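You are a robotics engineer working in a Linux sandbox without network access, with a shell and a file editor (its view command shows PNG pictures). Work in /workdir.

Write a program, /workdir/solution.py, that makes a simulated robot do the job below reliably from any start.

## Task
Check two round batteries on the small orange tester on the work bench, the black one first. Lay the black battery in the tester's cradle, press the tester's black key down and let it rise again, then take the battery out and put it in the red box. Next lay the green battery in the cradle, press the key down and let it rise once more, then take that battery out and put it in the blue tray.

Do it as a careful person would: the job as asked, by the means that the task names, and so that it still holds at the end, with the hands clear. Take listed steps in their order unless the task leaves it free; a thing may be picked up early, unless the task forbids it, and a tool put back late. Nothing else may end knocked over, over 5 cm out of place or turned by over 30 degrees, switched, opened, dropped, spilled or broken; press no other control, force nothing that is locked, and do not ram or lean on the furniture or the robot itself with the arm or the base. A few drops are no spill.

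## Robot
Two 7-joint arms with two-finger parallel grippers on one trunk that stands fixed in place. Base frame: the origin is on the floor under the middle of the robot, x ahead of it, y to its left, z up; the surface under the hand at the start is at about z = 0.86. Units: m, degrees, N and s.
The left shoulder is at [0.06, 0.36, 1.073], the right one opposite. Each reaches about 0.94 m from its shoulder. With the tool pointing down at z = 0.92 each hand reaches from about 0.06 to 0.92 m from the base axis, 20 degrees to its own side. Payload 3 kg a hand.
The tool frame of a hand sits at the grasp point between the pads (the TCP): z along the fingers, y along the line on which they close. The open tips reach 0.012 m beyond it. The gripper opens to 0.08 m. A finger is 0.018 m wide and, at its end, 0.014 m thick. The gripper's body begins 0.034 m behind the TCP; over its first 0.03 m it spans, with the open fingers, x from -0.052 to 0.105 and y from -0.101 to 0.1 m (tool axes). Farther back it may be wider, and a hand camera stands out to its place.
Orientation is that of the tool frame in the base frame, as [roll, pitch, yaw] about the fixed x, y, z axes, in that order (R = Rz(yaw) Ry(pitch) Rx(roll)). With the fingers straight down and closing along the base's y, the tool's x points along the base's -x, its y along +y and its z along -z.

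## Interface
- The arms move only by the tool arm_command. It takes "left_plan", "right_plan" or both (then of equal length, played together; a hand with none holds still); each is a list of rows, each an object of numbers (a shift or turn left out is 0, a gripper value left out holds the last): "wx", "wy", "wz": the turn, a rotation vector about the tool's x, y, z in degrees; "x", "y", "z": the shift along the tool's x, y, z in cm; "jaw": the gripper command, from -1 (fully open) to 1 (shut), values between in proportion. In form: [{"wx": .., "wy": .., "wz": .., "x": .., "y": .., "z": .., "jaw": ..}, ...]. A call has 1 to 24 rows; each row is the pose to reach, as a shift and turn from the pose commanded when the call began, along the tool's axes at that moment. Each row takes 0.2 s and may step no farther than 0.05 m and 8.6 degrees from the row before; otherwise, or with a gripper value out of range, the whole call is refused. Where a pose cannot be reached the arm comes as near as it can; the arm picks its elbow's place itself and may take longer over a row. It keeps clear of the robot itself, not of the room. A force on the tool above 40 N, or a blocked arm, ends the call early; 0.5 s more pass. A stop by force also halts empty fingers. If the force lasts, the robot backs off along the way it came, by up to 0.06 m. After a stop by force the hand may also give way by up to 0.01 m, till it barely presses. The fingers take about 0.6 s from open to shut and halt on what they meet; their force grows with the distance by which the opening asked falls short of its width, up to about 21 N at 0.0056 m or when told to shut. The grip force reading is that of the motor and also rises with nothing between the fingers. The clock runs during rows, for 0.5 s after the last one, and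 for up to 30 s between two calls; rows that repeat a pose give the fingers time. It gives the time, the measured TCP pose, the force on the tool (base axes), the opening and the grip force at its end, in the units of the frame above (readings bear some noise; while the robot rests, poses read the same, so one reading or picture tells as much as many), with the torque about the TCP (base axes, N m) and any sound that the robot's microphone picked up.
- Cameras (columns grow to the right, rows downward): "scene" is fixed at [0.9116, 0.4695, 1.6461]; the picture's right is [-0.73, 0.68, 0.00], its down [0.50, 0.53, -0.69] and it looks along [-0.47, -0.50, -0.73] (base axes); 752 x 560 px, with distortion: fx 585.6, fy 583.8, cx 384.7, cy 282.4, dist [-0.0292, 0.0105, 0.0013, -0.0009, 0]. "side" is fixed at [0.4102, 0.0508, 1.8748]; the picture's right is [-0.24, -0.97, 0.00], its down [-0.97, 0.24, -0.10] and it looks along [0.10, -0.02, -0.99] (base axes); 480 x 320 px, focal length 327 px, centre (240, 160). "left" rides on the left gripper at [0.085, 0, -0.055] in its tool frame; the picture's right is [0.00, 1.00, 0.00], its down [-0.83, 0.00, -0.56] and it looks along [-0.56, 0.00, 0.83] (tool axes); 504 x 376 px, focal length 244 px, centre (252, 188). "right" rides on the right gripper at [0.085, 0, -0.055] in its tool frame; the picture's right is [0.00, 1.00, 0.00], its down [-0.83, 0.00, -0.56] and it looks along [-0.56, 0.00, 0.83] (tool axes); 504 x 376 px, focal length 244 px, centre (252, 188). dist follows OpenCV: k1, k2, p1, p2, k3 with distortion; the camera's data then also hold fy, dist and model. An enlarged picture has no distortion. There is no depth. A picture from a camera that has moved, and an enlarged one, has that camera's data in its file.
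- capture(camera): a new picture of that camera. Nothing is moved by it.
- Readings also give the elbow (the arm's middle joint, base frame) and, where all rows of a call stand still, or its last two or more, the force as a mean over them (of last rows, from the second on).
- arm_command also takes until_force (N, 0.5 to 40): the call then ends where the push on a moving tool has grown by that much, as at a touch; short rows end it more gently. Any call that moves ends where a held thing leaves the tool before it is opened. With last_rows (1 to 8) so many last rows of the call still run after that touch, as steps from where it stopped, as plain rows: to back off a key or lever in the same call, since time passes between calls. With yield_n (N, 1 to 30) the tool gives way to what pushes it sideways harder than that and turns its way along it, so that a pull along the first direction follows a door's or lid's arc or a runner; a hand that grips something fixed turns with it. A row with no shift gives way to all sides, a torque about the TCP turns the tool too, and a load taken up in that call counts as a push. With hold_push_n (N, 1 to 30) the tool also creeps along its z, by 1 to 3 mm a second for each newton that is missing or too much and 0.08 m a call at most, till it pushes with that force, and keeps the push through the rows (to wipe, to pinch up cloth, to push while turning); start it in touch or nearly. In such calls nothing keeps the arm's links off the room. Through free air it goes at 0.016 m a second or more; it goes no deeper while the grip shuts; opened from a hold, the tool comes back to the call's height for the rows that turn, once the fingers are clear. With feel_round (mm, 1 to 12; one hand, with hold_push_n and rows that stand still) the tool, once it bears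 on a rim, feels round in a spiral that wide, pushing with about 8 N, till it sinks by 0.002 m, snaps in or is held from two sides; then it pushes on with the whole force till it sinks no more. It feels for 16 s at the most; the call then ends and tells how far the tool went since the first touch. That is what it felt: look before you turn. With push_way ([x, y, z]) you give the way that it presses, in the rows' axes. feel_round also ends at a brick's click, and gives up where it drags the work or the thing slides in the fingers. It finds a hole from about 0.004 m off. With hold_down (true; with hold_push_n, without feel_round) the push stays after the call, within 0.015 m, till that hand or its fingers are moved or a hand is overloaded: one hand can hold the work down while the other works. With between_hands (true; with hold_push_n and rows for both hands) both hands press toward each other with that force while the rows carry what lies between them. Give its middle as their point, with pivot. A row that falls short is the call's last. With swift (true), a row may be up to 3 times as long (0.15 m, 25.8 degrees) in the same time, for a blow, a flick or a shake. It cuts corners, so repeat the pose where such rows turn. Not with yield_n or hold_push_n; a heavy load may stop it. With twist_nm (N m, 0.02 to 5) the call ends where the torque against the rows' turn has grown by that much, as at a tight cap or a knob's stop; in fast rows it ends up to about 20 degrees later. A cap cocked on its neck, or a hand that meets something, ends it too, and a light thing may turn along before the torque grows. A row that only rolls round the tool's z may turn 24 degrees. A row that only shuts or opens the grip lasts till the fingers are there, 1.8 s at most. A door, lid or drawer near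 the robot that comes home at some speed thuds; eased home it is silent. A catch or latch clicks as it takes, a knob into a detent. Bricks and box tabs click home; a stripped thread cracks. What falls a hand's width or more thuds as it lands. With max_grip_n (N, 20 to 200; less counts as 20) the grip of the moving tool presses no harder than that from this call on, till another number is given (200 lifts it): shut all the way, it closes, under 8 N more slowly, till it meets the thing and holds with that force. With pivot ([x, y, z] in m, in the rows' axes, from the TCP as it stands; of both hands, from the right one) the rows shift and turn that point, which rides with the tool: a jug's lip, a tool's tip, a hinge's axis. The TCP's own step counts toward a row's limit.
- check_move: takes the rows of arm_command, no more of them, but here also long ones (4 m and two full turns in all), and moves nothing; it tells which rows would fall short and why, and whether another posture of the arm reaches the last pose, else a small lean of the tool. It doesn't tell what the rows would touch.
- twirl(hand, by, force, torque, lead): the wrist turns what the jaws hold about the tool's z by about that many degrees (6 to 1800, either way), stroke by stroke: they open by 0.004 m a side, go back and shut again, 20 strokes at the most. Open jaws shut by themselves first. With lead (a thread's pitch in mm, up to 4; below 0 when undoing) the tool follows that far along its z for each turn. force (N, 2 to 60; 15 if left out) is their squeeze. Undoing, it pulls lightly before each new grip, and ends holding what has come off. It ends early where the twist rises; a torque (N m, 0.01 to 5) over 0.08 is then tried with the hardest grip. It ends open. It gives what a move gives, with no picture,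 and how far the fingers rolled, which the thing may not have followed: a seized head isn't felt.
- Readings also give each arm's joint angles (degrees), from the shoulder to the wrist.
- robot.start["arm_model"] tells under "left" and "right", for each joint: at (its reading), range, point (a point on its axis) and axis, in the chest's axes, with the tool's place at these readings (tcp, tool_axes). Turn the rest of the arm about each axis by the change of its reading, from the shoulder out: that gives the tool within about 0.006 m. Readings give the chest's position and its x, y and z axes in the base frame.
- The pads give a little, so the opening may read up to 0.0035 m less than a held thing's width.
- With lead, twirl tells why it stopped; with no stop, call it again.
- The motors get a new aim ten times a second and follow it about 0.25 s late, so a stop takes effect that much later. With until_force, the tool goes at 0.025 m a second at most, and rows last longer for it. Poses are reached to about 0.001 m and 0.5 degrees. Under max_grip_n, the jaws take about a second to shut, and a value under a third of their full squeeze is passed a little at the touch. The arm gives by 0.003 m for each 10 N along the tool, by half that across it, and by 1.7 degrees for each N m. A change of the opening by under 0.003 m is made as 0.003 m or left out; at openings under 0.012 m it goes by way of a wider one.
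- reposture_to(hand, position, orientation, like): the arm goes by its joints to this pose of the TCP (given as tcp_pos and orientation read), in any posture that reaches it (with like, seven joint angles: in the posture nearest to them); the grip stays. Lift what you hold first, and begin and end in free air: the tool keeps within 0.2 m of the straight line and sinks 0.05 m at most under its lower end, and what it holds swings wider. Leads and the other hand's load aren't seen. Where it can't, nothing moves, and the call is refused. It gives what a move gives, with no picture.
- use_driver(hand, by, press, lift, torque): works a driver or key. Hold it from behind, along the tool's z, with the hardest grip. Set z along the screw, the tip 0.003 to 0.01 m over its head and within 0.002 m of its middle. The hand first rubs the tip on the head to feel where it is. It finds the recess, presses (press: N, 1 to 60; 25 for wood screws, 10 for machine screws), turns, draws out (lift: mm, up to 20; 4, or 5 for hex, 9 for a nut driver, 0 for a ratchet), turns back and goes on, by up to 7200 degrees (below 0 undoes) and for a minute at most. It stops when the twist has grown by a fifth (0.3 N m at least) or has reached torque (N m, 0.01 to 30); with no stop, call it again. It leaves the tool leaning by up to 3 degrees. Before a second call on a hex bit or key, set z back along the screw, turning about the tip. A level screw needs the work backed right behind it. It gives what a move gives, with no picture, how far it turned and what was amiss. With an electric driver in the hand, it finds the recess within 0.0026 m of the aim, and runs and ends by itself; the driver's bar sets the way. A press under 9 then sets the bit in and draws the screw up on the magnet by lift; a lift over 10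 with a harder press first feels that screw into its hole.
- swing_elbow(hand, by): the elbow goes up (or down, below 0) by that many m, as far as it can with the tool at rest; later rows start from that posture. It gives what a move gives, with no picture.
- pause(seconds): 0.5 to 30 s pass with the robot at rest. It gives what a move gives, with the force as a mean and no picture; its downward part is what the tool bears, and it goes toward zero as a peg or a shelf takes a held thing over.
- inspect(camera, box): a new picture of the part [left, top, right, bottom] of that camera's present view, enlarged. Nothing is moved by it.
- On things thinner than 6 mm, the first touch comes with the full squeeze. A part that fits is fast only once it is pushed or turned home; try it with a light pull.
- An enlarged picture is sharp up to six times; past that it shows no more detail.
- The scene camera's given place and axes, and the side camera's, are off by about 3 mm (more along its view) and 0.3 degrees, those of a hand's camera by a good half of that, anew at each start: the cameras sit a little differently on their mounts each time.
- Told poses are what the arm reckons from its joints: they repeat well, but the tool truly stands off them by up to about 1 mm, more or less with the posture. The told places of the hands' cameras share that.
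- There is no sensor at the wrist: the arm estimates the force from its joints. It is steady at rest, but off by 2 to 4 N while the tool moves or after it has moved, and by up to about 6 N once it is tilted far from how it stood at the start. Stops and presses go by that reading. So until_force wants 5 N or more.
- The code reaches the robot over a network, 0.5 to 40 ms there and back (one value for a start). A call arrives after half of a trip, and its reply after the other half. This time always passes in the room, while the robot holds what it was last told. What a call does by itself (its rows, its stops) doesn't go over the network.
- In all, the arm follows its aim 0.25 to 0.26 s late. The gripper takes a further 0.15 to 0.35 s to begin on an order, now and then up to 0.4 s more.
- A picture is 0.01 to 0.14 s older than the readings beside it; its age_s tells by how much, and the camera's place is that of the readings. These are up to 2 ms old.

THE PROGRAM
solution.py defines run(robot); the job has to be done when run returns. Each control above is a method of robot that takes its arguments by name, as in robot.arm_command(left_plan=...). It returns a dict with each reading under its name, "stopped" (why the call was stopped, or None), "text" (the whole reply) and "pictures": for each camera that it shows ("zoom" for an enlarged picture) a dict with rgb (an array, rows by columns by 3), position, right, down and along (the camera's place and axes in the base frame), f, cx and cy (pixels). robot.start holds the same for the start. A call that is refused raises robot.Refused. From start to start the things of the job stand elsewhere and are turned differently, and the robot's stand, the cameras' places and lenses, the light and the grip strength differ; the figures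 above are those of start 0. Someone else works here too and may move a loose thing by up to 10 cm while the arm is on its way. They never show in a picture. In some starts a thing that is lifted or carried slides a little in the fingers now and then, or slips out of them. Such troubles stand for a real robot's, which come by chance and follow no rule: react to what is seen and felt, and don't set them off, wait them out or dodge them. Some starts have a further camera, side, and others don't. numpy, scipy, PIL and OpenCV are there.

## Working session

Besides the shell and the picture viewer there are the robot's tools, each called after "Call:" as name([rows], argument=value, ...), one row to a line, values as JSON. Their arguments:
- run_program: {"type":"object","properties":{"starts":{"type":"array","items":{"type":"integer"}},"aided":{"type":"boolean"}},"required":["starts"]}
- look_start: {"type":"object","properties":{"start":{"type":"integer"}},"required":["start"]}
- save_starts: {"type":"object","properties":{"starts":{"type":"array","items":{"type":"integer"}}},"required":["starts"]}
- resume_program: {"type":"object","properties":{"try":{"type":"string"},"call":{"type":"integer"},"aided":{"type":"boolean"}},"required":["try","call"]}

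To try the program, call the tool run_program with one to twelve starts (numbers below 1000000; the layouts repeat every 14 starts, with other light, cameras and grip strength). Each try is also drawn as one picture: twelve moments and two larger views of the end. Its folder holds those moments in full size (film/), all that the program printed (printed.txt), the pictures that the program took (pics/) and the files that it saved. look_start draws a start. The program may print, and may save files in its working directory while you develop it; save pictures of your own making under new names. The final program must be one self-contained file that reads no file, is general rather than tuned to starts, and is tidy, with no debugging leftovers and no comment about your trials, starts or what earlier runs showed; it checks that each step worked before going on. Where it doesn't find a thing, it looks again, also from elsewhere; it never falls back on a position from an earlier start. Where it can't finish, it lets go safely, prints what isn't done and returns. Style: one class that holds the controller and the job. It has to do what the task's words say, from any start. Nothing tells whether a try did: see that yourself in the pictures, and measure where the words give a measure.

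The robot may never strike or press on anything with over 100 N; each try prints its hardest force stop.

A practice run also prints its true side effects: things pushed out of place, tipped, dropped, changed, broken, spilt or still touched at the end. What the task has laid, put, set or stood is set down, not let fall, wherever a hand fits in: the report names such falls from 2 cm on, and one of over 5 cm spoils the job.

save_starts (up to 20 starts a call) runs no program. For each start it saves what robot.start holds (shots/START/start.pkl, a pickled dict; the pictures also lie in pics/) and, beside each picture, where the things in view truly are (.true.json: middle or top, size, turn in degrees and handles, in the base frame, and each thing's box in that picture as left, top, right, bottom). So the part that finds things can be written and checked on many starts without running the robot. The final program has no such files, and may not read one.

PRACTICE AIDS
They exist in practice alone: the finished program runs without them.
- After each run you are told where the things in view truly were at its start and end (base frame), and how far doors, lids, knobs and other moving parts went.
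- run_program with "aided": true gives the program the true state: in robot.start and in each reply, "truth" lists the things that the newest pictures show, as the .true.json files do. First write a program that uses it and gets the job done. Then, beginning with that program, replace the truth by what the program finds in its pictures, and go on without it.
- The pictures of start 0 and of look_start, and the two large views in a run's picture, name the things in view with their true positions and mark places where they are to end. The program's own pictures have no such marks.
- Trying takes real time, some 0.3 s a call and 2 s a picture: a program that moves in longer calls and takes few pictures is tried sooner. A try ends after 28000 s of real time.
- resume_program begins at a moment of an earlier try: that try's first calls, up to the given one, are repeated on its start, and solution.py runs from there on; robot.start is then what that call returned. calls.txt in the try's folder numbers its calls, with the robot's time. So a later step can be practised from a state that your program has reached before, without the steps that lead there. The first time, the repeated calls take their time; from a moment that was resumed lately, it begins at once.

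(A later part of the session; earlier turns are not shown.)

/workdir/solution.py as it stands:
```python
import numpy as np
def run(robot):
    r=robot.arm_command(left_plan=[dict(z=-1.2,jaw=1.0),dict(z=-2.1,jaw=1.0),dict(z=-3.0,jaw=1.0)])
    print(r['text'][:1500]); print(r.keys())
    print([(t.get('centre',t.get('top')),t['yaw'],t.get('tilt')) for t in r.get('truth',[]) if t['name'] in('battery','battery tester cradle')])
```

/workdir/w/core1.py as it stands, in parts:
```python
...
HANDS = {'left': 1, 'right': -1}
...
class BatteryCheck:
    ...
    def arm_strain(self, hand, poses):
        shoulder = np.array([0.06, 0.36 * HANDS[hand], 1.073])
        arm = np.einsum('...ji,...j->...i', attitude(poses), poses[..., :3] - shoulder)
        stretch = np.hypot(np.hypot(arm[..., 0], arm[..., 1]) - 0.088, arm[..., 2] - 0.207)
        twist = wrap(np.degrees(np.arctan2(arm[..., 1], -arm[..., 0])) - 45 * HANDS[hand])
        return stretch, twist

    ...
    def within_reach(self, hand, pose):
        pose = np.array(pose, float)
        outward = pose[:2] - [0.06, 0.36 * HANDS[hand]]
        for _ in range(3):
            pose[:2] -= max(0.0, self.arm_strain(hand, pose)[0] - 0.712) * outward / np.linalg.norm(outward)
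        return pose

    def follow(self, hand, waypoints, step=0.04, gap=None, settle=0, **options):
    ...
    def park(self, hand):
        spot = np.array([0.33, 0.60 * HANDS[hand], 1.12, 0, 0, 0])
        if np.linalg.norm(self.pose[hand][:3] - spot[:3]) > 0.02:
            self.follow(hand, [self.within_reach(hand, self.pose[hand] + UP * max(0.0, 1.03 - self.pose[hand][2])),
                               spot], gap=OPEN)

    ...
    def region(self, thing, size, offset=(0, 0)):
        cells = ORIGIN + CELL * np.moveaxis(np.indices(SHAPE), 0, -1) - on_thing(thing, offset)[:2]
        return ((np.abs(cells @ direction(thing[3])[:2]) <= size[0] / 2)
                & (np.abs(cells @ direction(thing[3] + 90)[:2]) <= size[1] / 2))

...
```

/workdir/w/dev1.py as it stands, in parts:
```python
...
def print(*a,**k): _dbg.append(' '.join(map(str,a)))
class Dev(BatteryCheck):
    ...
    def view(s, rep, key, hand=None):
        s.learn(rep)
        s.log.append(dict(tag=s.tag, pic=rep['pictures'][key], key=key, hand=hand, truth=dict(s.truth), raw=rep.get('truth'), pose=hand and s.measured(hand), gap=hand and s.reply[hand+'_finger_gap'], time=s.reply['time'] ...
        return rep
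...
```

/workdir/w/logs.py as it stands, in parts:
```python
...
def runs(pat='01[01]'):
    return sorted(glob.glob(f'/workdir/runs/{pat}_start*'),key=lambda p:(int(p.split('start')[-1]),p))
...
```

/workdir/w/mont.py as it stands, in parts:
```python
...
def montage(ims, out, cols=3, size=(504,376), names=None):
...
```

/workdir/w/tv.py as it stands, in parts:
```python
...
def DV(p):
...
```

View /workdir/w/a.png

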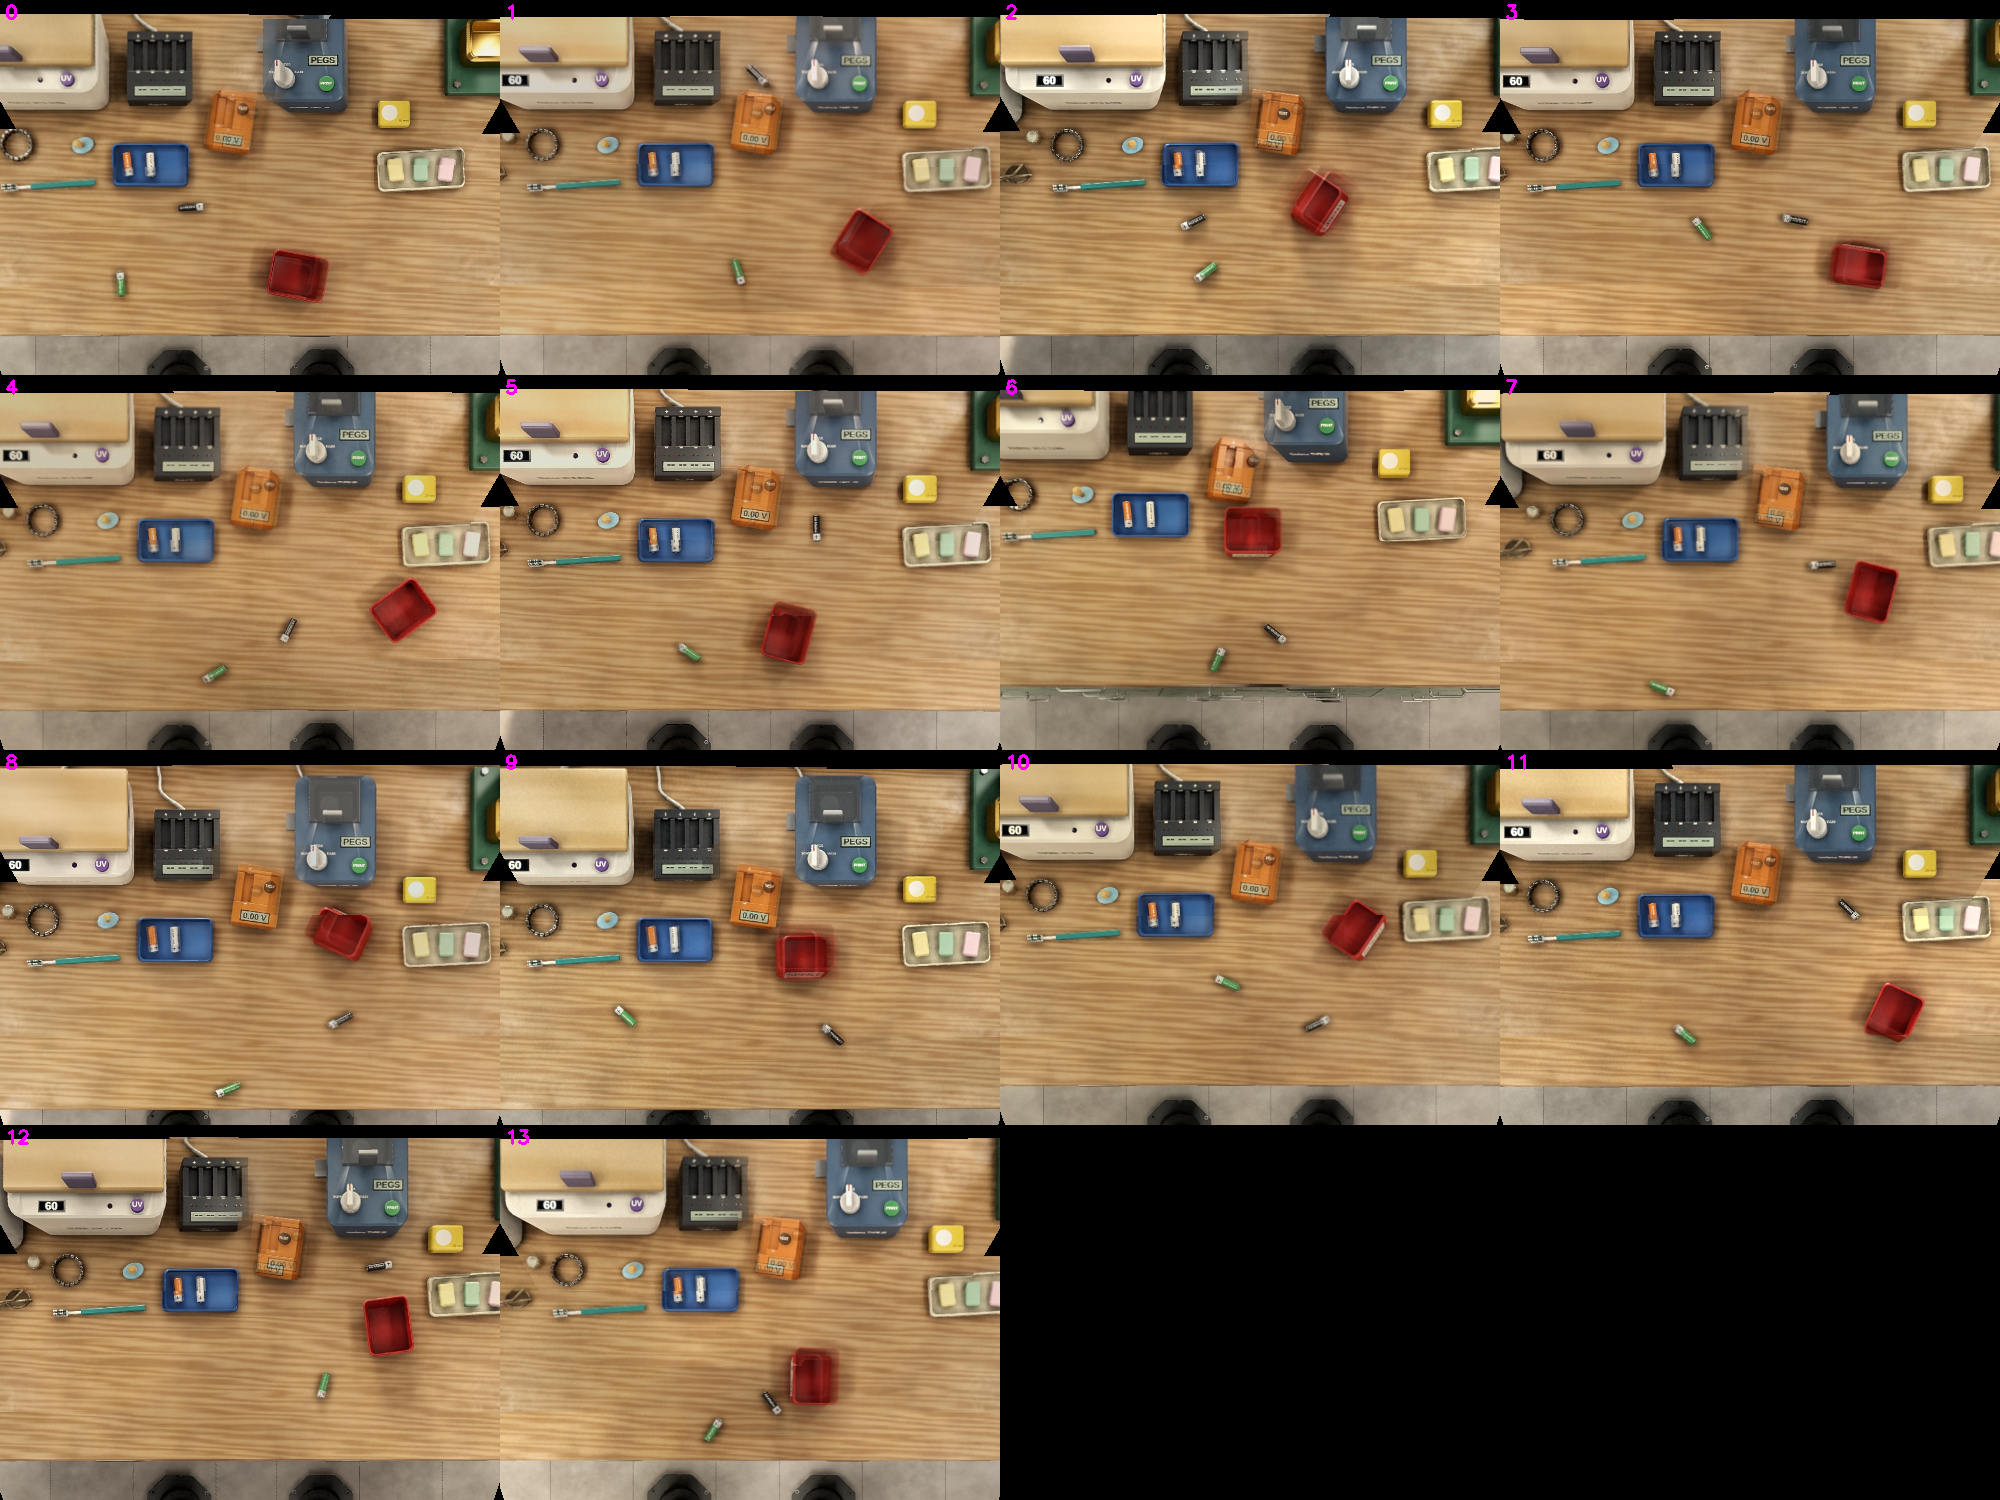

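```bash
cd /workdir/w; cat > hm.py <<'E'
from tv import *
def wood(rgb):
    light,a,b=np.moveaxis(cv2.cvtColor(np.clip(cv2.GaussianBlur(rgb,(0,0),0.8)/255,0,1),cv2.COLOR_RGB2Lab),-1,0)
    return light,a,b
if __name__=='__main__':
    p=runs()[1]; D=DV(p); S=[v for v in D if v.tag=='survey0']
    for k,t in S[-1].truth.items():
        if 'foot_top_z' in t: print(k,t['centre'],t['size'],t['foot_top_z'])
    ims=[]
    for p in [runs()[i] for i in (1,6,10,13)]:
      D=DV(p); S=[v for v in D if v.tag=='survey0']
      for v in (S[2],S[6]):
        r,g,b=np.moveaxis(np.log(cv2.GaussianBlur(v.rgb,(0,0),0.8)+8),-1,0)
        ims+=[np.clip(v.rgb[:,:,::-1],0,255).astype(np.uint8),cv2.applyColorMap(np.clip((r-g)/0.5*255,0,255).astype(np.uint8),cv2.COLORMAP_TURBO),cv2.applyColorMap(np.clip((g-b)/0.8*255,0,255).astype(np.uint8),cv2.COLORMAP_TURBO)]
    montage(ims,'a.png',cols=6,size=(336,250))
E
python hm.py; python tf.py; grep -h -A1 risen ../runs/011_start1[0-2]/dbg.txt | head; head -20 ../runs/011_start10/calls.txt | cut -c1-200
```

```text
black [0.847, -0.015, 0.867] [0.05, 0.013, 0.013] [0.86, 0.873]
spent battery box [0.518, -0.227, 0.882] [0.1, 0.08, 0.045] [0.86, 0.905]
green [0.456, 0.025, 0.867] [0.05, 0.013, 0.013] [0.86, 0.873]
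tray-174 [0.67, 0.195, 0.87] [0.05, 0.013, 0.013] [0.863, 0.876]
tray-177 [0.67, 0.15, 0.87] [0.05, 0.013, 0.013] [0.863, 0.876]
soap scrap dish [0.66, -0.39, 0.867] [0.17, 0.08, 0.014] [0.86, 0.874]
tape cassette [0.77, -0.335, 0.87] [0.06, 0.05, 0.02] [0.86, 0.88]
reading glasses [0.65, 0.55, 0.868] [0.131, 0.039, 0.018] [0.859, 0.877]
label printer [0.86, -0.167, 0.889] [0.155, 0.17, 0.059] [0.86, 0.919]
nine-volt battery [0.65, 0.71, 0.868] [0.045, 0.026, 0.017] [0.86, 0.877]
toothbrush [0.63, 0.352, 0.867] [0.184, 0.012, 0.015] [0.86, 0.875]
baby soother [0.71, 0.285, 0.878] [0.044, 0.032, 0.036] [0.86, 0.896]
link bracelet [0.71, 0.415, 0.865] [0.064, 0.064, 0.011] [0.86, 0.871]
uv steriliser box [0.856, 0.35, 0.897] [0.235, 0.15, 0.074] [0.86, 0.934]
furred tap aerator [0.725, 0.48, 0.866] [0.024, 0.024, 0.013] [0.86, 0.873]
battery charger [0.85, 0.135, 0.876] [0.118, 0.125, 0.032] [0.86, 0.892]
battery tester [0.75, -0.01, 0.875] [0.085, 0.11, 0.03] [0.86, 0.89]
bench black        25 mean [ 0.1   0.05 -0.71  0.05 -0.53] sd [0.53 0.3  0.44 0.63 0.56] max [1.15 0.7  1.67 1.76 1.62] q [0.75 0.83 0.94]
bench green        19 mean [ 0.37 -0.12 -0.76 -0.01 -0.5 ] sd [1.85 0.44 0.61 0.39 0.82] max [7.92 1.15 1.88 0.95 2.63] q [0.49 0.87 0.94]
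cradle black       39 mean [-0.55 -0.2  -0.12  0.18 -1.01] sd [0.75 0.55 0.98 1.34 0.8 ] max [1.8  1.3  2.25 5.29 2.54] q [0.43 0.66 0.82]
cradle green       36 mean [-0.55  0.07 -0.11  0.17 -1.03] sd [1.12 0.87 0.84 1.08 0.74] max [3.47 3.45 2.14 3.81 2.34] q [0.38 0.66 0.81]
goal_box           19 mean [ 0.01 -0.03 -1.79 -0.01  0.  ] sd [0.48 0.96 0.58 0.32 0.  ] max [0.89 1.91 3.04 0.62 0.  ] q [0.69 0.8  0.84]
goal_tester        74 mean [-0.06  0.04 -0.14  0.02  0.  ] sd [0.37 0.34 0.49 0.17 0.  ] max [1.59 0.86 2.5  0.49 0.  ] q [0.57 1.   1.  ]
goal_tester zoom   74 mean [-0.11  0.06  0.02  0.02  0.  ] sd [0.31 0.34 0.39 0.17 0.  ] max [1.15 0.7  1.79 0.56 0.  ] q [0.58 0.89 1.  ]
goal_tray          24 mean [ 0.13  0.21 -1.74 -0.05  0.  ] sd [1.03 0.74 0.78 0.18 0.  ] max [2.36 2.41 4.89 0.37 0.  ] q [0.58 0.62 0.64]
in black           19 mean [-0.01 -0.04 -0.84 -0.71 -0.92] sd [0.82 0.52 0.79 1.57 1.21] max [1.85 1.2  1.85 6.93 4.59] q [0.37 0.62 0.81]
in green           18 mean [-0.37 -0.08 -0.38 -0.39 -0.89] sd [1.12 0.62 1.86 1.3  1.31] max [3.2  2.12 7.69 5.59 4.24] q [0.48 0.66 0.78]
survey black       19 mean [-0.19 -0.04 -0.23 -0.07 -0.  ] sd [0.54 0.64 0.81 0.69 0.  ] max [1.03 1.5  1.83 1.98 0.  ] q [0.51 0.7  0.93]
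survey box         19 mean [ 0.1  -0.25 -2.01  0.04  0.  ] sd [0.56 0.87 1.24 0.29 0.  ] max [1.25 2.74 3.91 0.52 0.  ] q [0.42 0.6  0.73]
survey green       19 mean [-0.25 -0.02 -0.2  -0.06 -0.  ] sd [0.73 0.59 0.72 0.56 0.  ] max [2.9  1.59 1.77 1.51 0.  ] q [0.33 0.47 0.77]
survey tester      19 mean [-0.13 -0.02 -0.03 -0.1   0.  ] sd [0.65 0.47 0.53 0.32 0.  ] max [1.69 0.86 0.98 1.09 0.  ] q [0.48 0.5  0.71]
survey tray        19 mean [-0.12  0.46 -1.6  -0.05  0.  ] sd [0.47 0.61 0.5  0.13 0.  ] max [1.5  1.65 2.51 0.38 0.  ] q [0.79 0.81 0.83]
   risen None
plan black box -> box right [0.77, 0.007, 0.901, -8.0, 8.0, 0.0] 0.022 1.1
--
   risen None
plan green tray -> tray left [0.768, 0.008, 0.901, -8.0, 4.0, 0.0] 0.022 0.7
--
   risen None
plan black box -> box left [0.768, 0.008, 0.901, -8.0, 4.0, 0.0] 0.022 0.7
--
   risen None
1 0.1 s inspect
2 0.1 s inspect
3 4.0 s arm_command
4 7.1 s arm_command
5 7.1 s capture
6 7.2 s capture
7 11.1 s arm_command
8 11.1 s capture
9 13.3 s arm_command
10 13.3 s capture
11 15.3 s arm_command
12 15.3 s capture
13 17.4 s arm_command
14 17.5 s capture
15 22.2 s arm_command
16 26.1 s arm_command
17 26.1 s capture
18 28.3 s arm_command
19 28.3 s capture
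20 30.2 s arm_command
```

View /workdir/w/a.png

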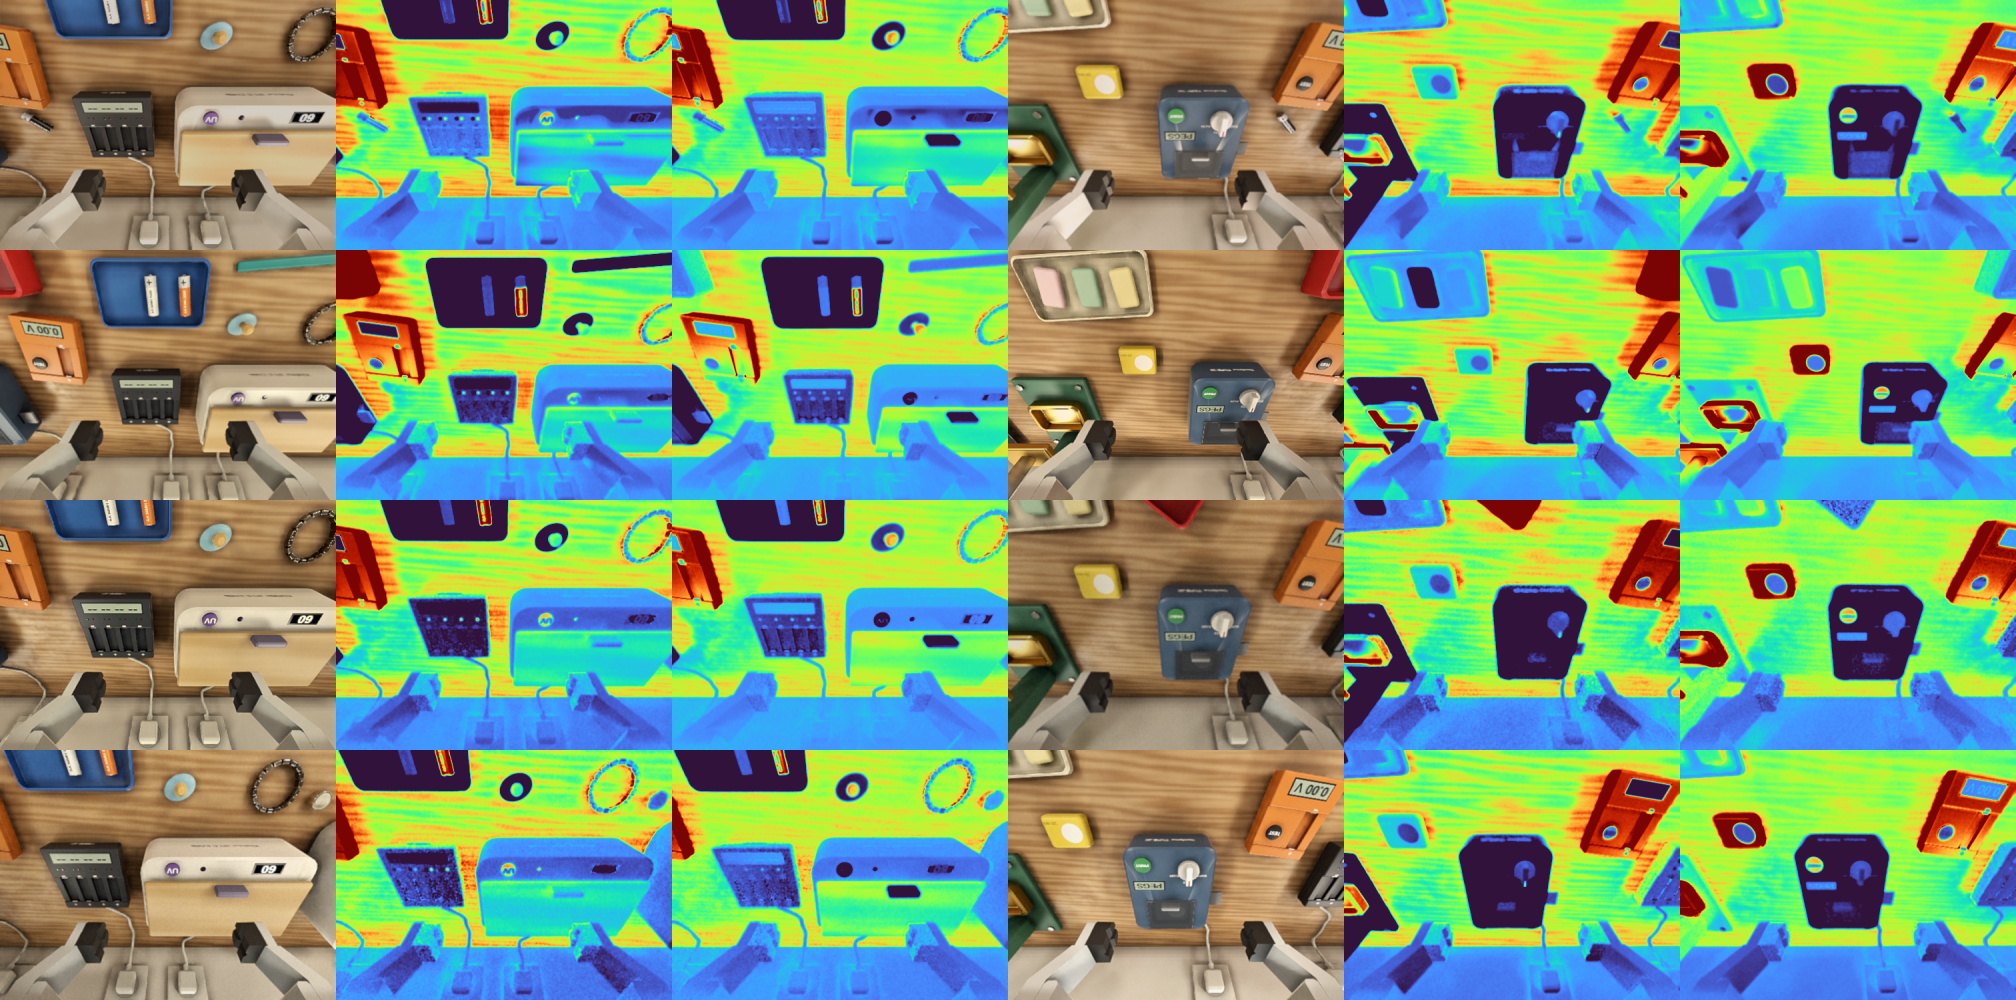

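```bash
cd /workdir/w; cat > hm.py <<'E'
from tv import *
def wood(v):
    r,g,b=np.moveaxis(np.log(cv2.GaussianBlur(v.rgb,(0,0),0.8)+8),-1,0)
    m=(np.abs(r-g-0.33)<0.12)&(np.abs(g-b-0.47)<0.19)
    m[int(v.tips):]=False
    return cv2.morphologyEx(m.astype(np.uint8),cv2.MORPH_OPEN,np.ones((3,3),np.uint8))
def warp(v,img,z,origin=ORIGIN,shape=SHAPE,cell=CELL):
    K=np.array([[v.f,0,v.centre[0]],[0,v.f,v.centre[1]],[0,0,1]])
    H=K@v.axes.T@np.array([[0,cell,0],[cell,0,0],np.r_[origin,z]-v.position]).T
    out=cv2.warpPerspective(img,H,shape[::-1],flags=cv2.INTER_NEAREST|cv2.WARP_INVERSE_MAP)
    return out
def hull(S):
    H=np.zeros(SHAPE,np.float32); solid=np.ones(SHAPE,bool); W=[wood(v) for v in S]
    for z in np.arange(0.002,0.1,0.004):
        for v,w in zip(S,W): solid&=warp(v,w,0.86+z)==0
        H[solid]=z+0.004
    return H
if __name__=='__main__':
    ims=[]
    for p in [runs()[i] for i in (1,5,6,8,11,12)]:
      D=DV(p); S=[v for v in D if v.tag=='survey0']; t=time.time(); H=hull(S); print(time.time()-t)
      ims.append(cv2.applyColorMap((H[::-1,::-1][30:,100:-100]*2500).astype(np.uint8),cv2.COLORMAP_TURBO))
    montage(ims,'a.png',cols=3,size=(660,534))
E
python hm.py
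```

```text
0.32153987884521484
0.30451321601867676
0.20087289810180664
0.21257853507995605
0.2758646011352539
0.4321787357330322
```

View /workdir/w/a.png

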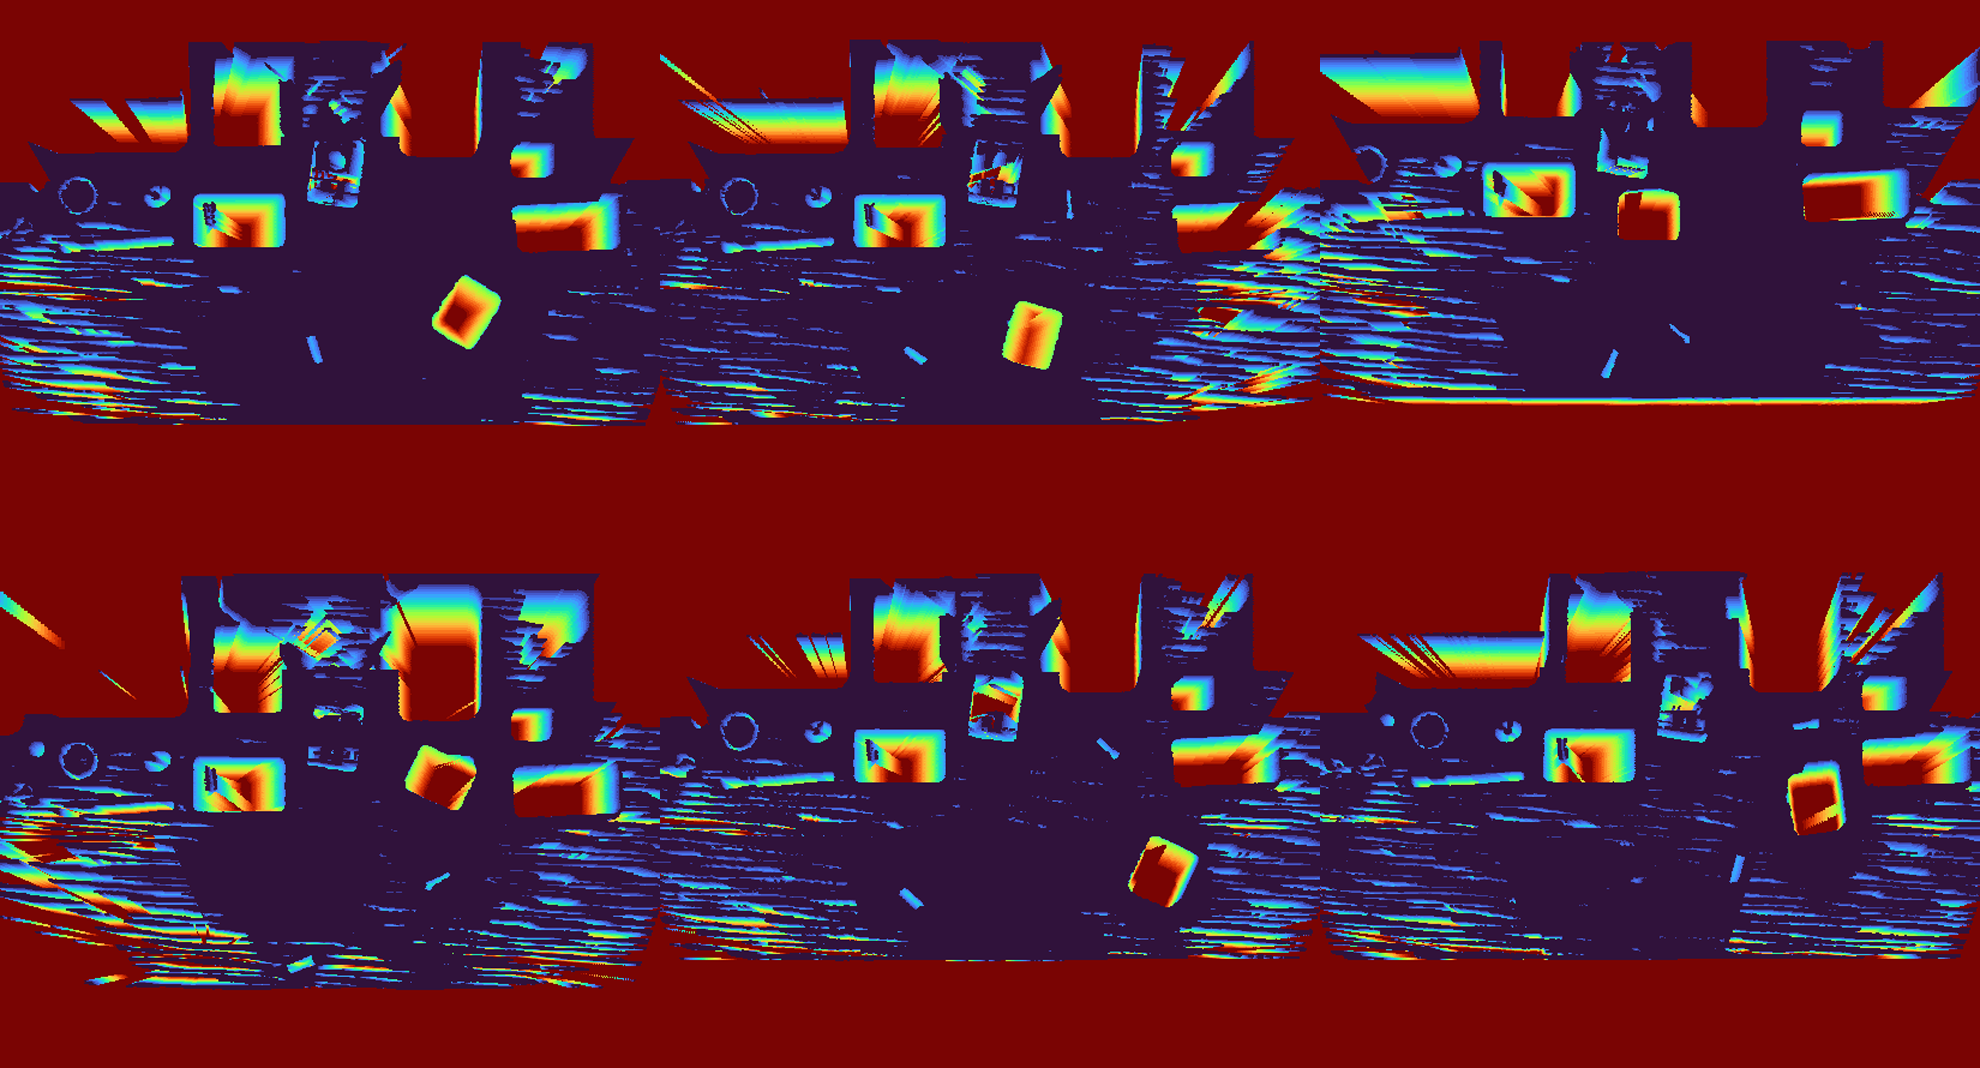

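```bash
cd /workdir/w; cat > hm.py <<'E'
from tv import *
def wood(v):
    r,g,b=np.moveaxis(np.log(cv2.GaussianBlur(v.rgb,(0,0),1.0)+8),-1,0)
    m=(np.abs(r-g-0.30)<0.13)&(np.abs(g-b-0.45)<0.22)
    return cv2.morphologyEx(m.astype(np.uint8),cv2.MORPH_OPEN,np.ones((3,3),np.uint8))
def warp(v,img,z,origin=ORIGIN,shape=SHAPE,cell=CELL):
    K=np.array([[v.f,0,v.centre[0]],[0,v.f,v.centre[1]],[0,0,1]])
    H=K@v.axes.T@np.array([[0,cell,0],[cell,0,0],np.r_[origin,z]-v.position]).T
    return cv2.warpPerspective(img[:int(v.tips)],H,shape[::-1],flags=cv2.INTER_LINEAR|cv2.WARP_INVERSE_MAP)
def hull(S):
    solid=np.ones(SHAPE,bool); W=[wood(v) for v in S]
    I=[np.dstack([np.log(cv2.GaussianBlur(v.rgb,(0,0),1.0)+20),np.ones(v.rgb.shape[:2],np.float32)]) for v in S]
    zs=np.arange(0.003,0.1,0.005); C=[]; P=np.moveaxis(np.indices(SHAPE),0,-1)*CELL+ORIGIN
    wt=[((v.position[2]-0.86)**2/(np.sum((P-v.position[:2])**2,-1)+(v.position[2]-0.86)**2)).astype(np.float32)**2 for v in S]
    for z in zs:
        for v,w in zip(S,W): solid&=warp(v,w,0.86+z)==0
        n=1e-6; s1=0; s2=0; n2=0
        for v,im,k in zip(S,I,wt):
            a=warp(v,im,0.86+z); w=(a[...,3]>0.999)*k; n=n+w; n2=n2+w*w; s1=s1+a[...,:3]*w[...,None]; s2=s2+np.einsum('ijk,ijk->ij',a[...,:3],a[...,:3])*w
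        sd=np.sqrt(np.maximum(s2-np.einsum('ijk,ijk->ij',s1,s1)/n,0)/np.maximum(n-n2/n,1e-4))
        if z==zs[0]: foot=solid.astype(np.float32)
        c=cv2.GaussianBlur(np.where(solid,np.minimum(sd,0.6),0.6).astype(np.float32)*foot,(0,0),6)/(cv2.GaussianBlur(foot,(0,0),6)+1e-6)
        C.append(np.where(solid,c,np.inf))
    C=np.array(C); ok=(C<1.15*C.min(0)+0.01)
    return (ok*(zs[:,None,None]+0.004)).max(0).astype(np.float32)
def truth_map(T):
    H=np.zeros(SHAPE,np.float32)
    for k,t in T.items():
        if 'foot_top_z' in t:
            r=BatteryCheck.region(None,np.r_[t['centre'],t['yaw']],t['size']); H[r]=np.maximum(H[r],t['foot_top_z'][1]-0.86)
    return H
col=lambda H:cv2.applyColorMap(np.clip(H[::-1,::-1][30:,100:-100]*2500,0,255).astype(np.uint8),cv2.COLORMAP_TURBO)
if __name__=='__main__':
    ims=[]
    for p in [runs()[i] for i in (1,6,8,11,12)]:
      D=DV(p); S=[v for v in D if v.tag=='survey0']; t=time.time(); H=hull(S); print(time.time()-t)
      ims.append(col(H))
    ims.append(col(truth_map(S[-1].truth)))
    montage(ims,'a.png',cols=3,size=(660,534))
E
python hm.py
```

```text
2.7322895526885986
2.209409713745117
2.2922451496124268
2.1105124950408936
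2.52783203125
```

View /workdir/w/a.png

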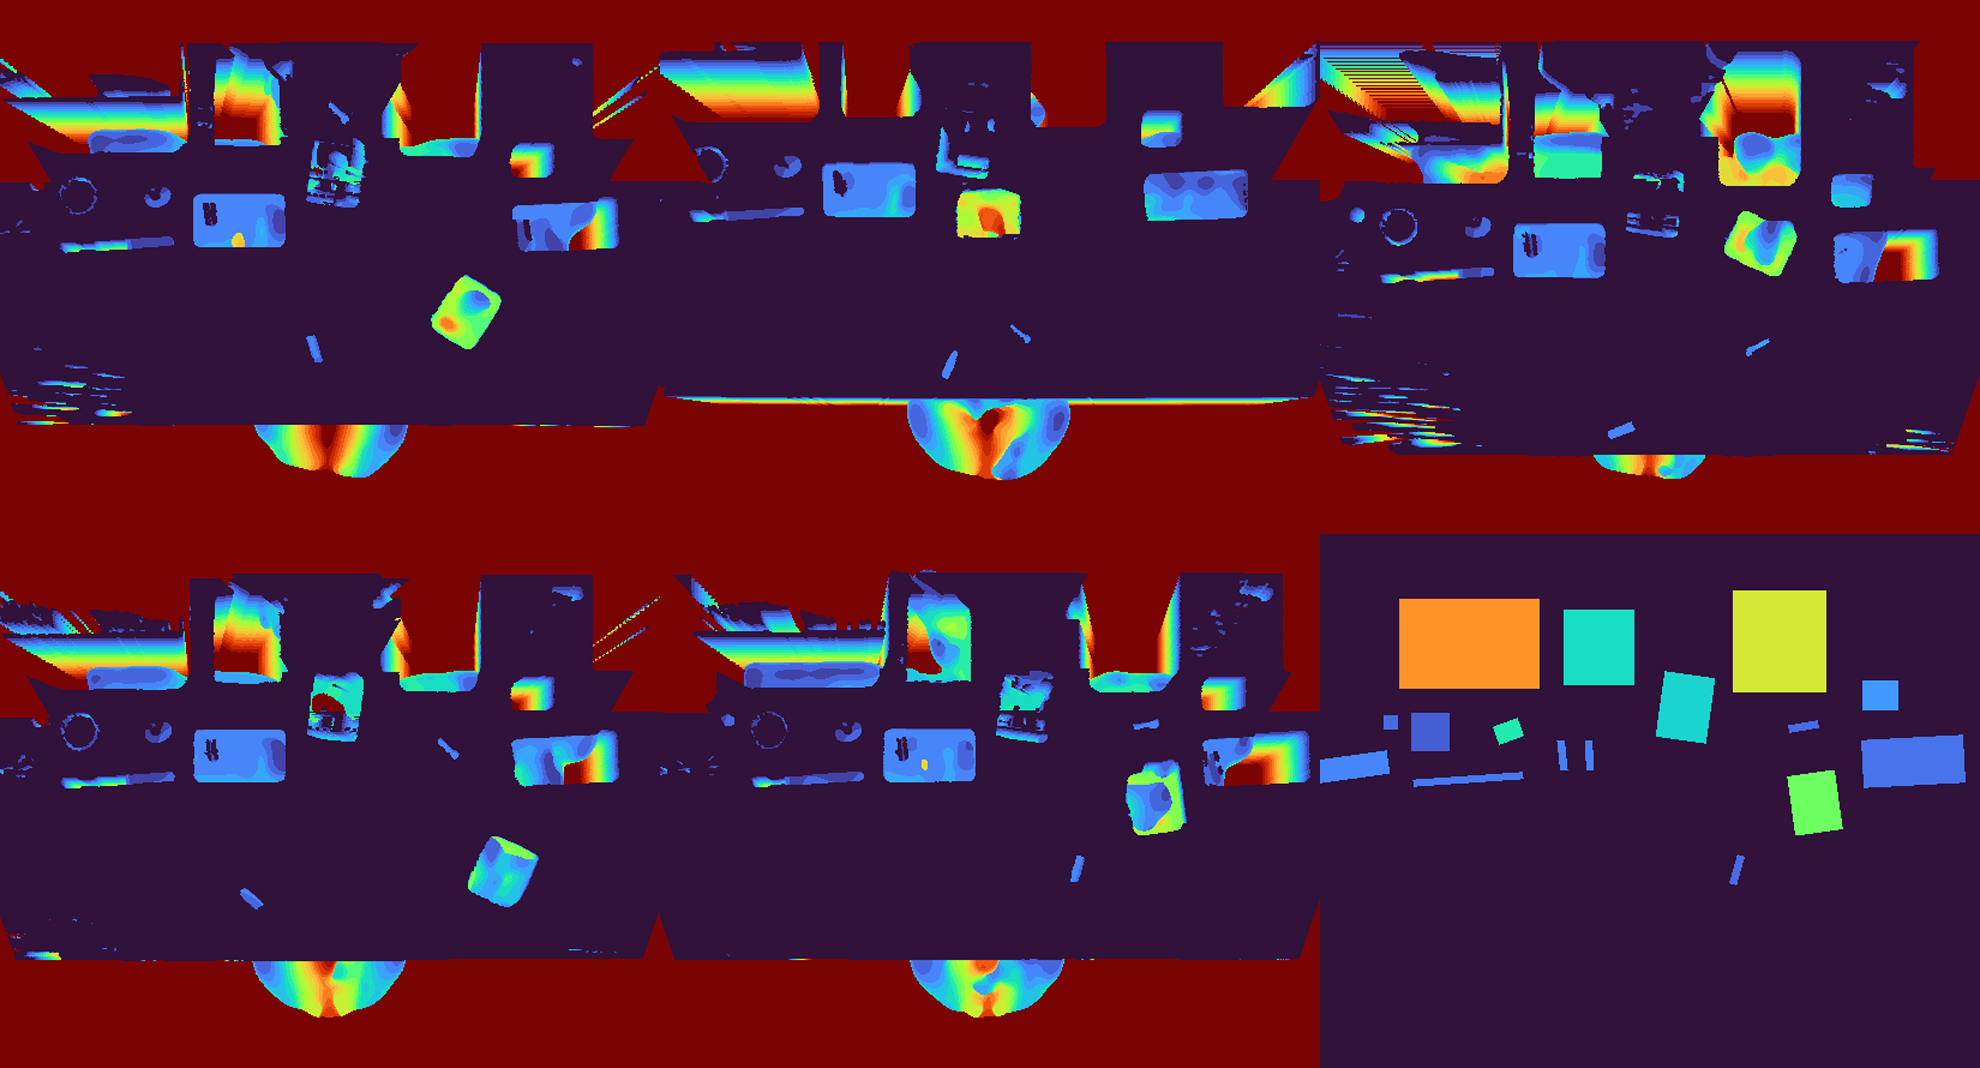

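```bash
cd /workdir; cat w/core1.py w/dev1.py > solution.py; cat >> solution.py <<'E'

SURVEY = np.array([(0.40, 0.22, 1.12, 0, -15, 0), (0.60, 0.32, 1.10, 0, -15, 0), (0.78, 0.32, 1.07, 0, -5, 0),
                   (0.79, 0.28, 1.07, -80, -5, 0), (0.78, 0.16, 1.07, -160, -5, 0), (0.72, 0.0, 1.07, -90, -8, 0),
                   (0.55, 0.04, 1.09, -40, -12, 0)])
class Probe(Dev):
    def run(s):
        s.tag='survey0'
        for hand in HANDS: s.park(hand)
        s.view(s.robot.capture(camera='scene'),'scene')
        for hand, side in HANDS.items():
            for pose in SURVEY*[1,side,1,side,1,1]:
                print(hand,pose,s.arm_strain(hand,pose))
                s.follow(hand,[s.within_reach(hand,pose)],settle=3)
                print(s.reply[hand+'_elbow'],s.reply[hand+'_joint angles'],s.reply['time'])
                s.view(s.robot.capture(camera=hand),hand,hand)
            s.park(hand)
Dev=Probe
E
grep -h "^plan black tester" runs/01[01]_start{1,12,15,5,11,13}/dbg.txt
```

```text
plan black tester -> bench right [0.849, -0.013, 0.875, 46.0, 28.0, 0.0] 0.022 18.9
plan black tester -> bench right [0.849, -0.013, 0.875, 46.0, 28.0, 0.0] 0.022 18.9
plan black tester -> tester left [0.583, -0.061, 0.873, -15.0, 4.0, 0.0] 0.022 0.7
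plan black tester -> tester left [0.583, -0.061, 0.873, -15.0, 4.0, 0.0] 0.022 0.7
plan black tester -> bench right [0.723, -0.256, 0.873, 10.0, 8.0, 0.0] 0.066 7.0
plan black tester -> bench right [0.723, -0.256, 0.873, 10.0, 8.0, 0.0] 0.066 7.0
plan black tester -> tester right [0.54, -0.042, 0.872, -15.0, 0.0, 0.0] 0.022 0.4
plan black tester -> tester right [0.54, -0.042, 0.872, -15.0, 0.0, 0.0] 0.022 0.4
plan black tester -> bench right [0.849, -0.013, 0.875, 46.0, 28.0, 0.0] 0.022 18.9
plan black tester -> bench right [0.849, -0.013, 0.875, 46.0, 28.0, 0.0] 0.022 18.9
plan black tester -> tester left [0.583, -0.062, 0.873, -15.0, 4.0, 0.0] 0.022 0.7
plan black tester -> tester left [0.583, -0.062, 0.873, -15.0, 4.0, 0.0] 0.022 0.7
plan black tester -> tester right [0.689, -0.133, 0.873, 1.0, -8.0, 0.0] 0.022 1.1
plan black tester -> tester right [0.689, -0.133, 0.873, 1.0, -8.0, 0.0] 0.022 1.1
plan black tester -> tester right [0.677, -0.201, 0.873, 46.0, -8.0, 0.0] 0.022 1.9
plan black tester -> tester right [0.677, -0.201, 0.873, 46.0, -8.0, 0.0] 0.022 1.9
plan black tester -> tester right [0.454, -0.035, 0.873, -144.0, -4.0, 0.0] 0.022 6.9
plan black tester -> tester right [0.454, -0.035, 0.873, -144.0, -4.0, 0.0] 0.022 6.9
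```

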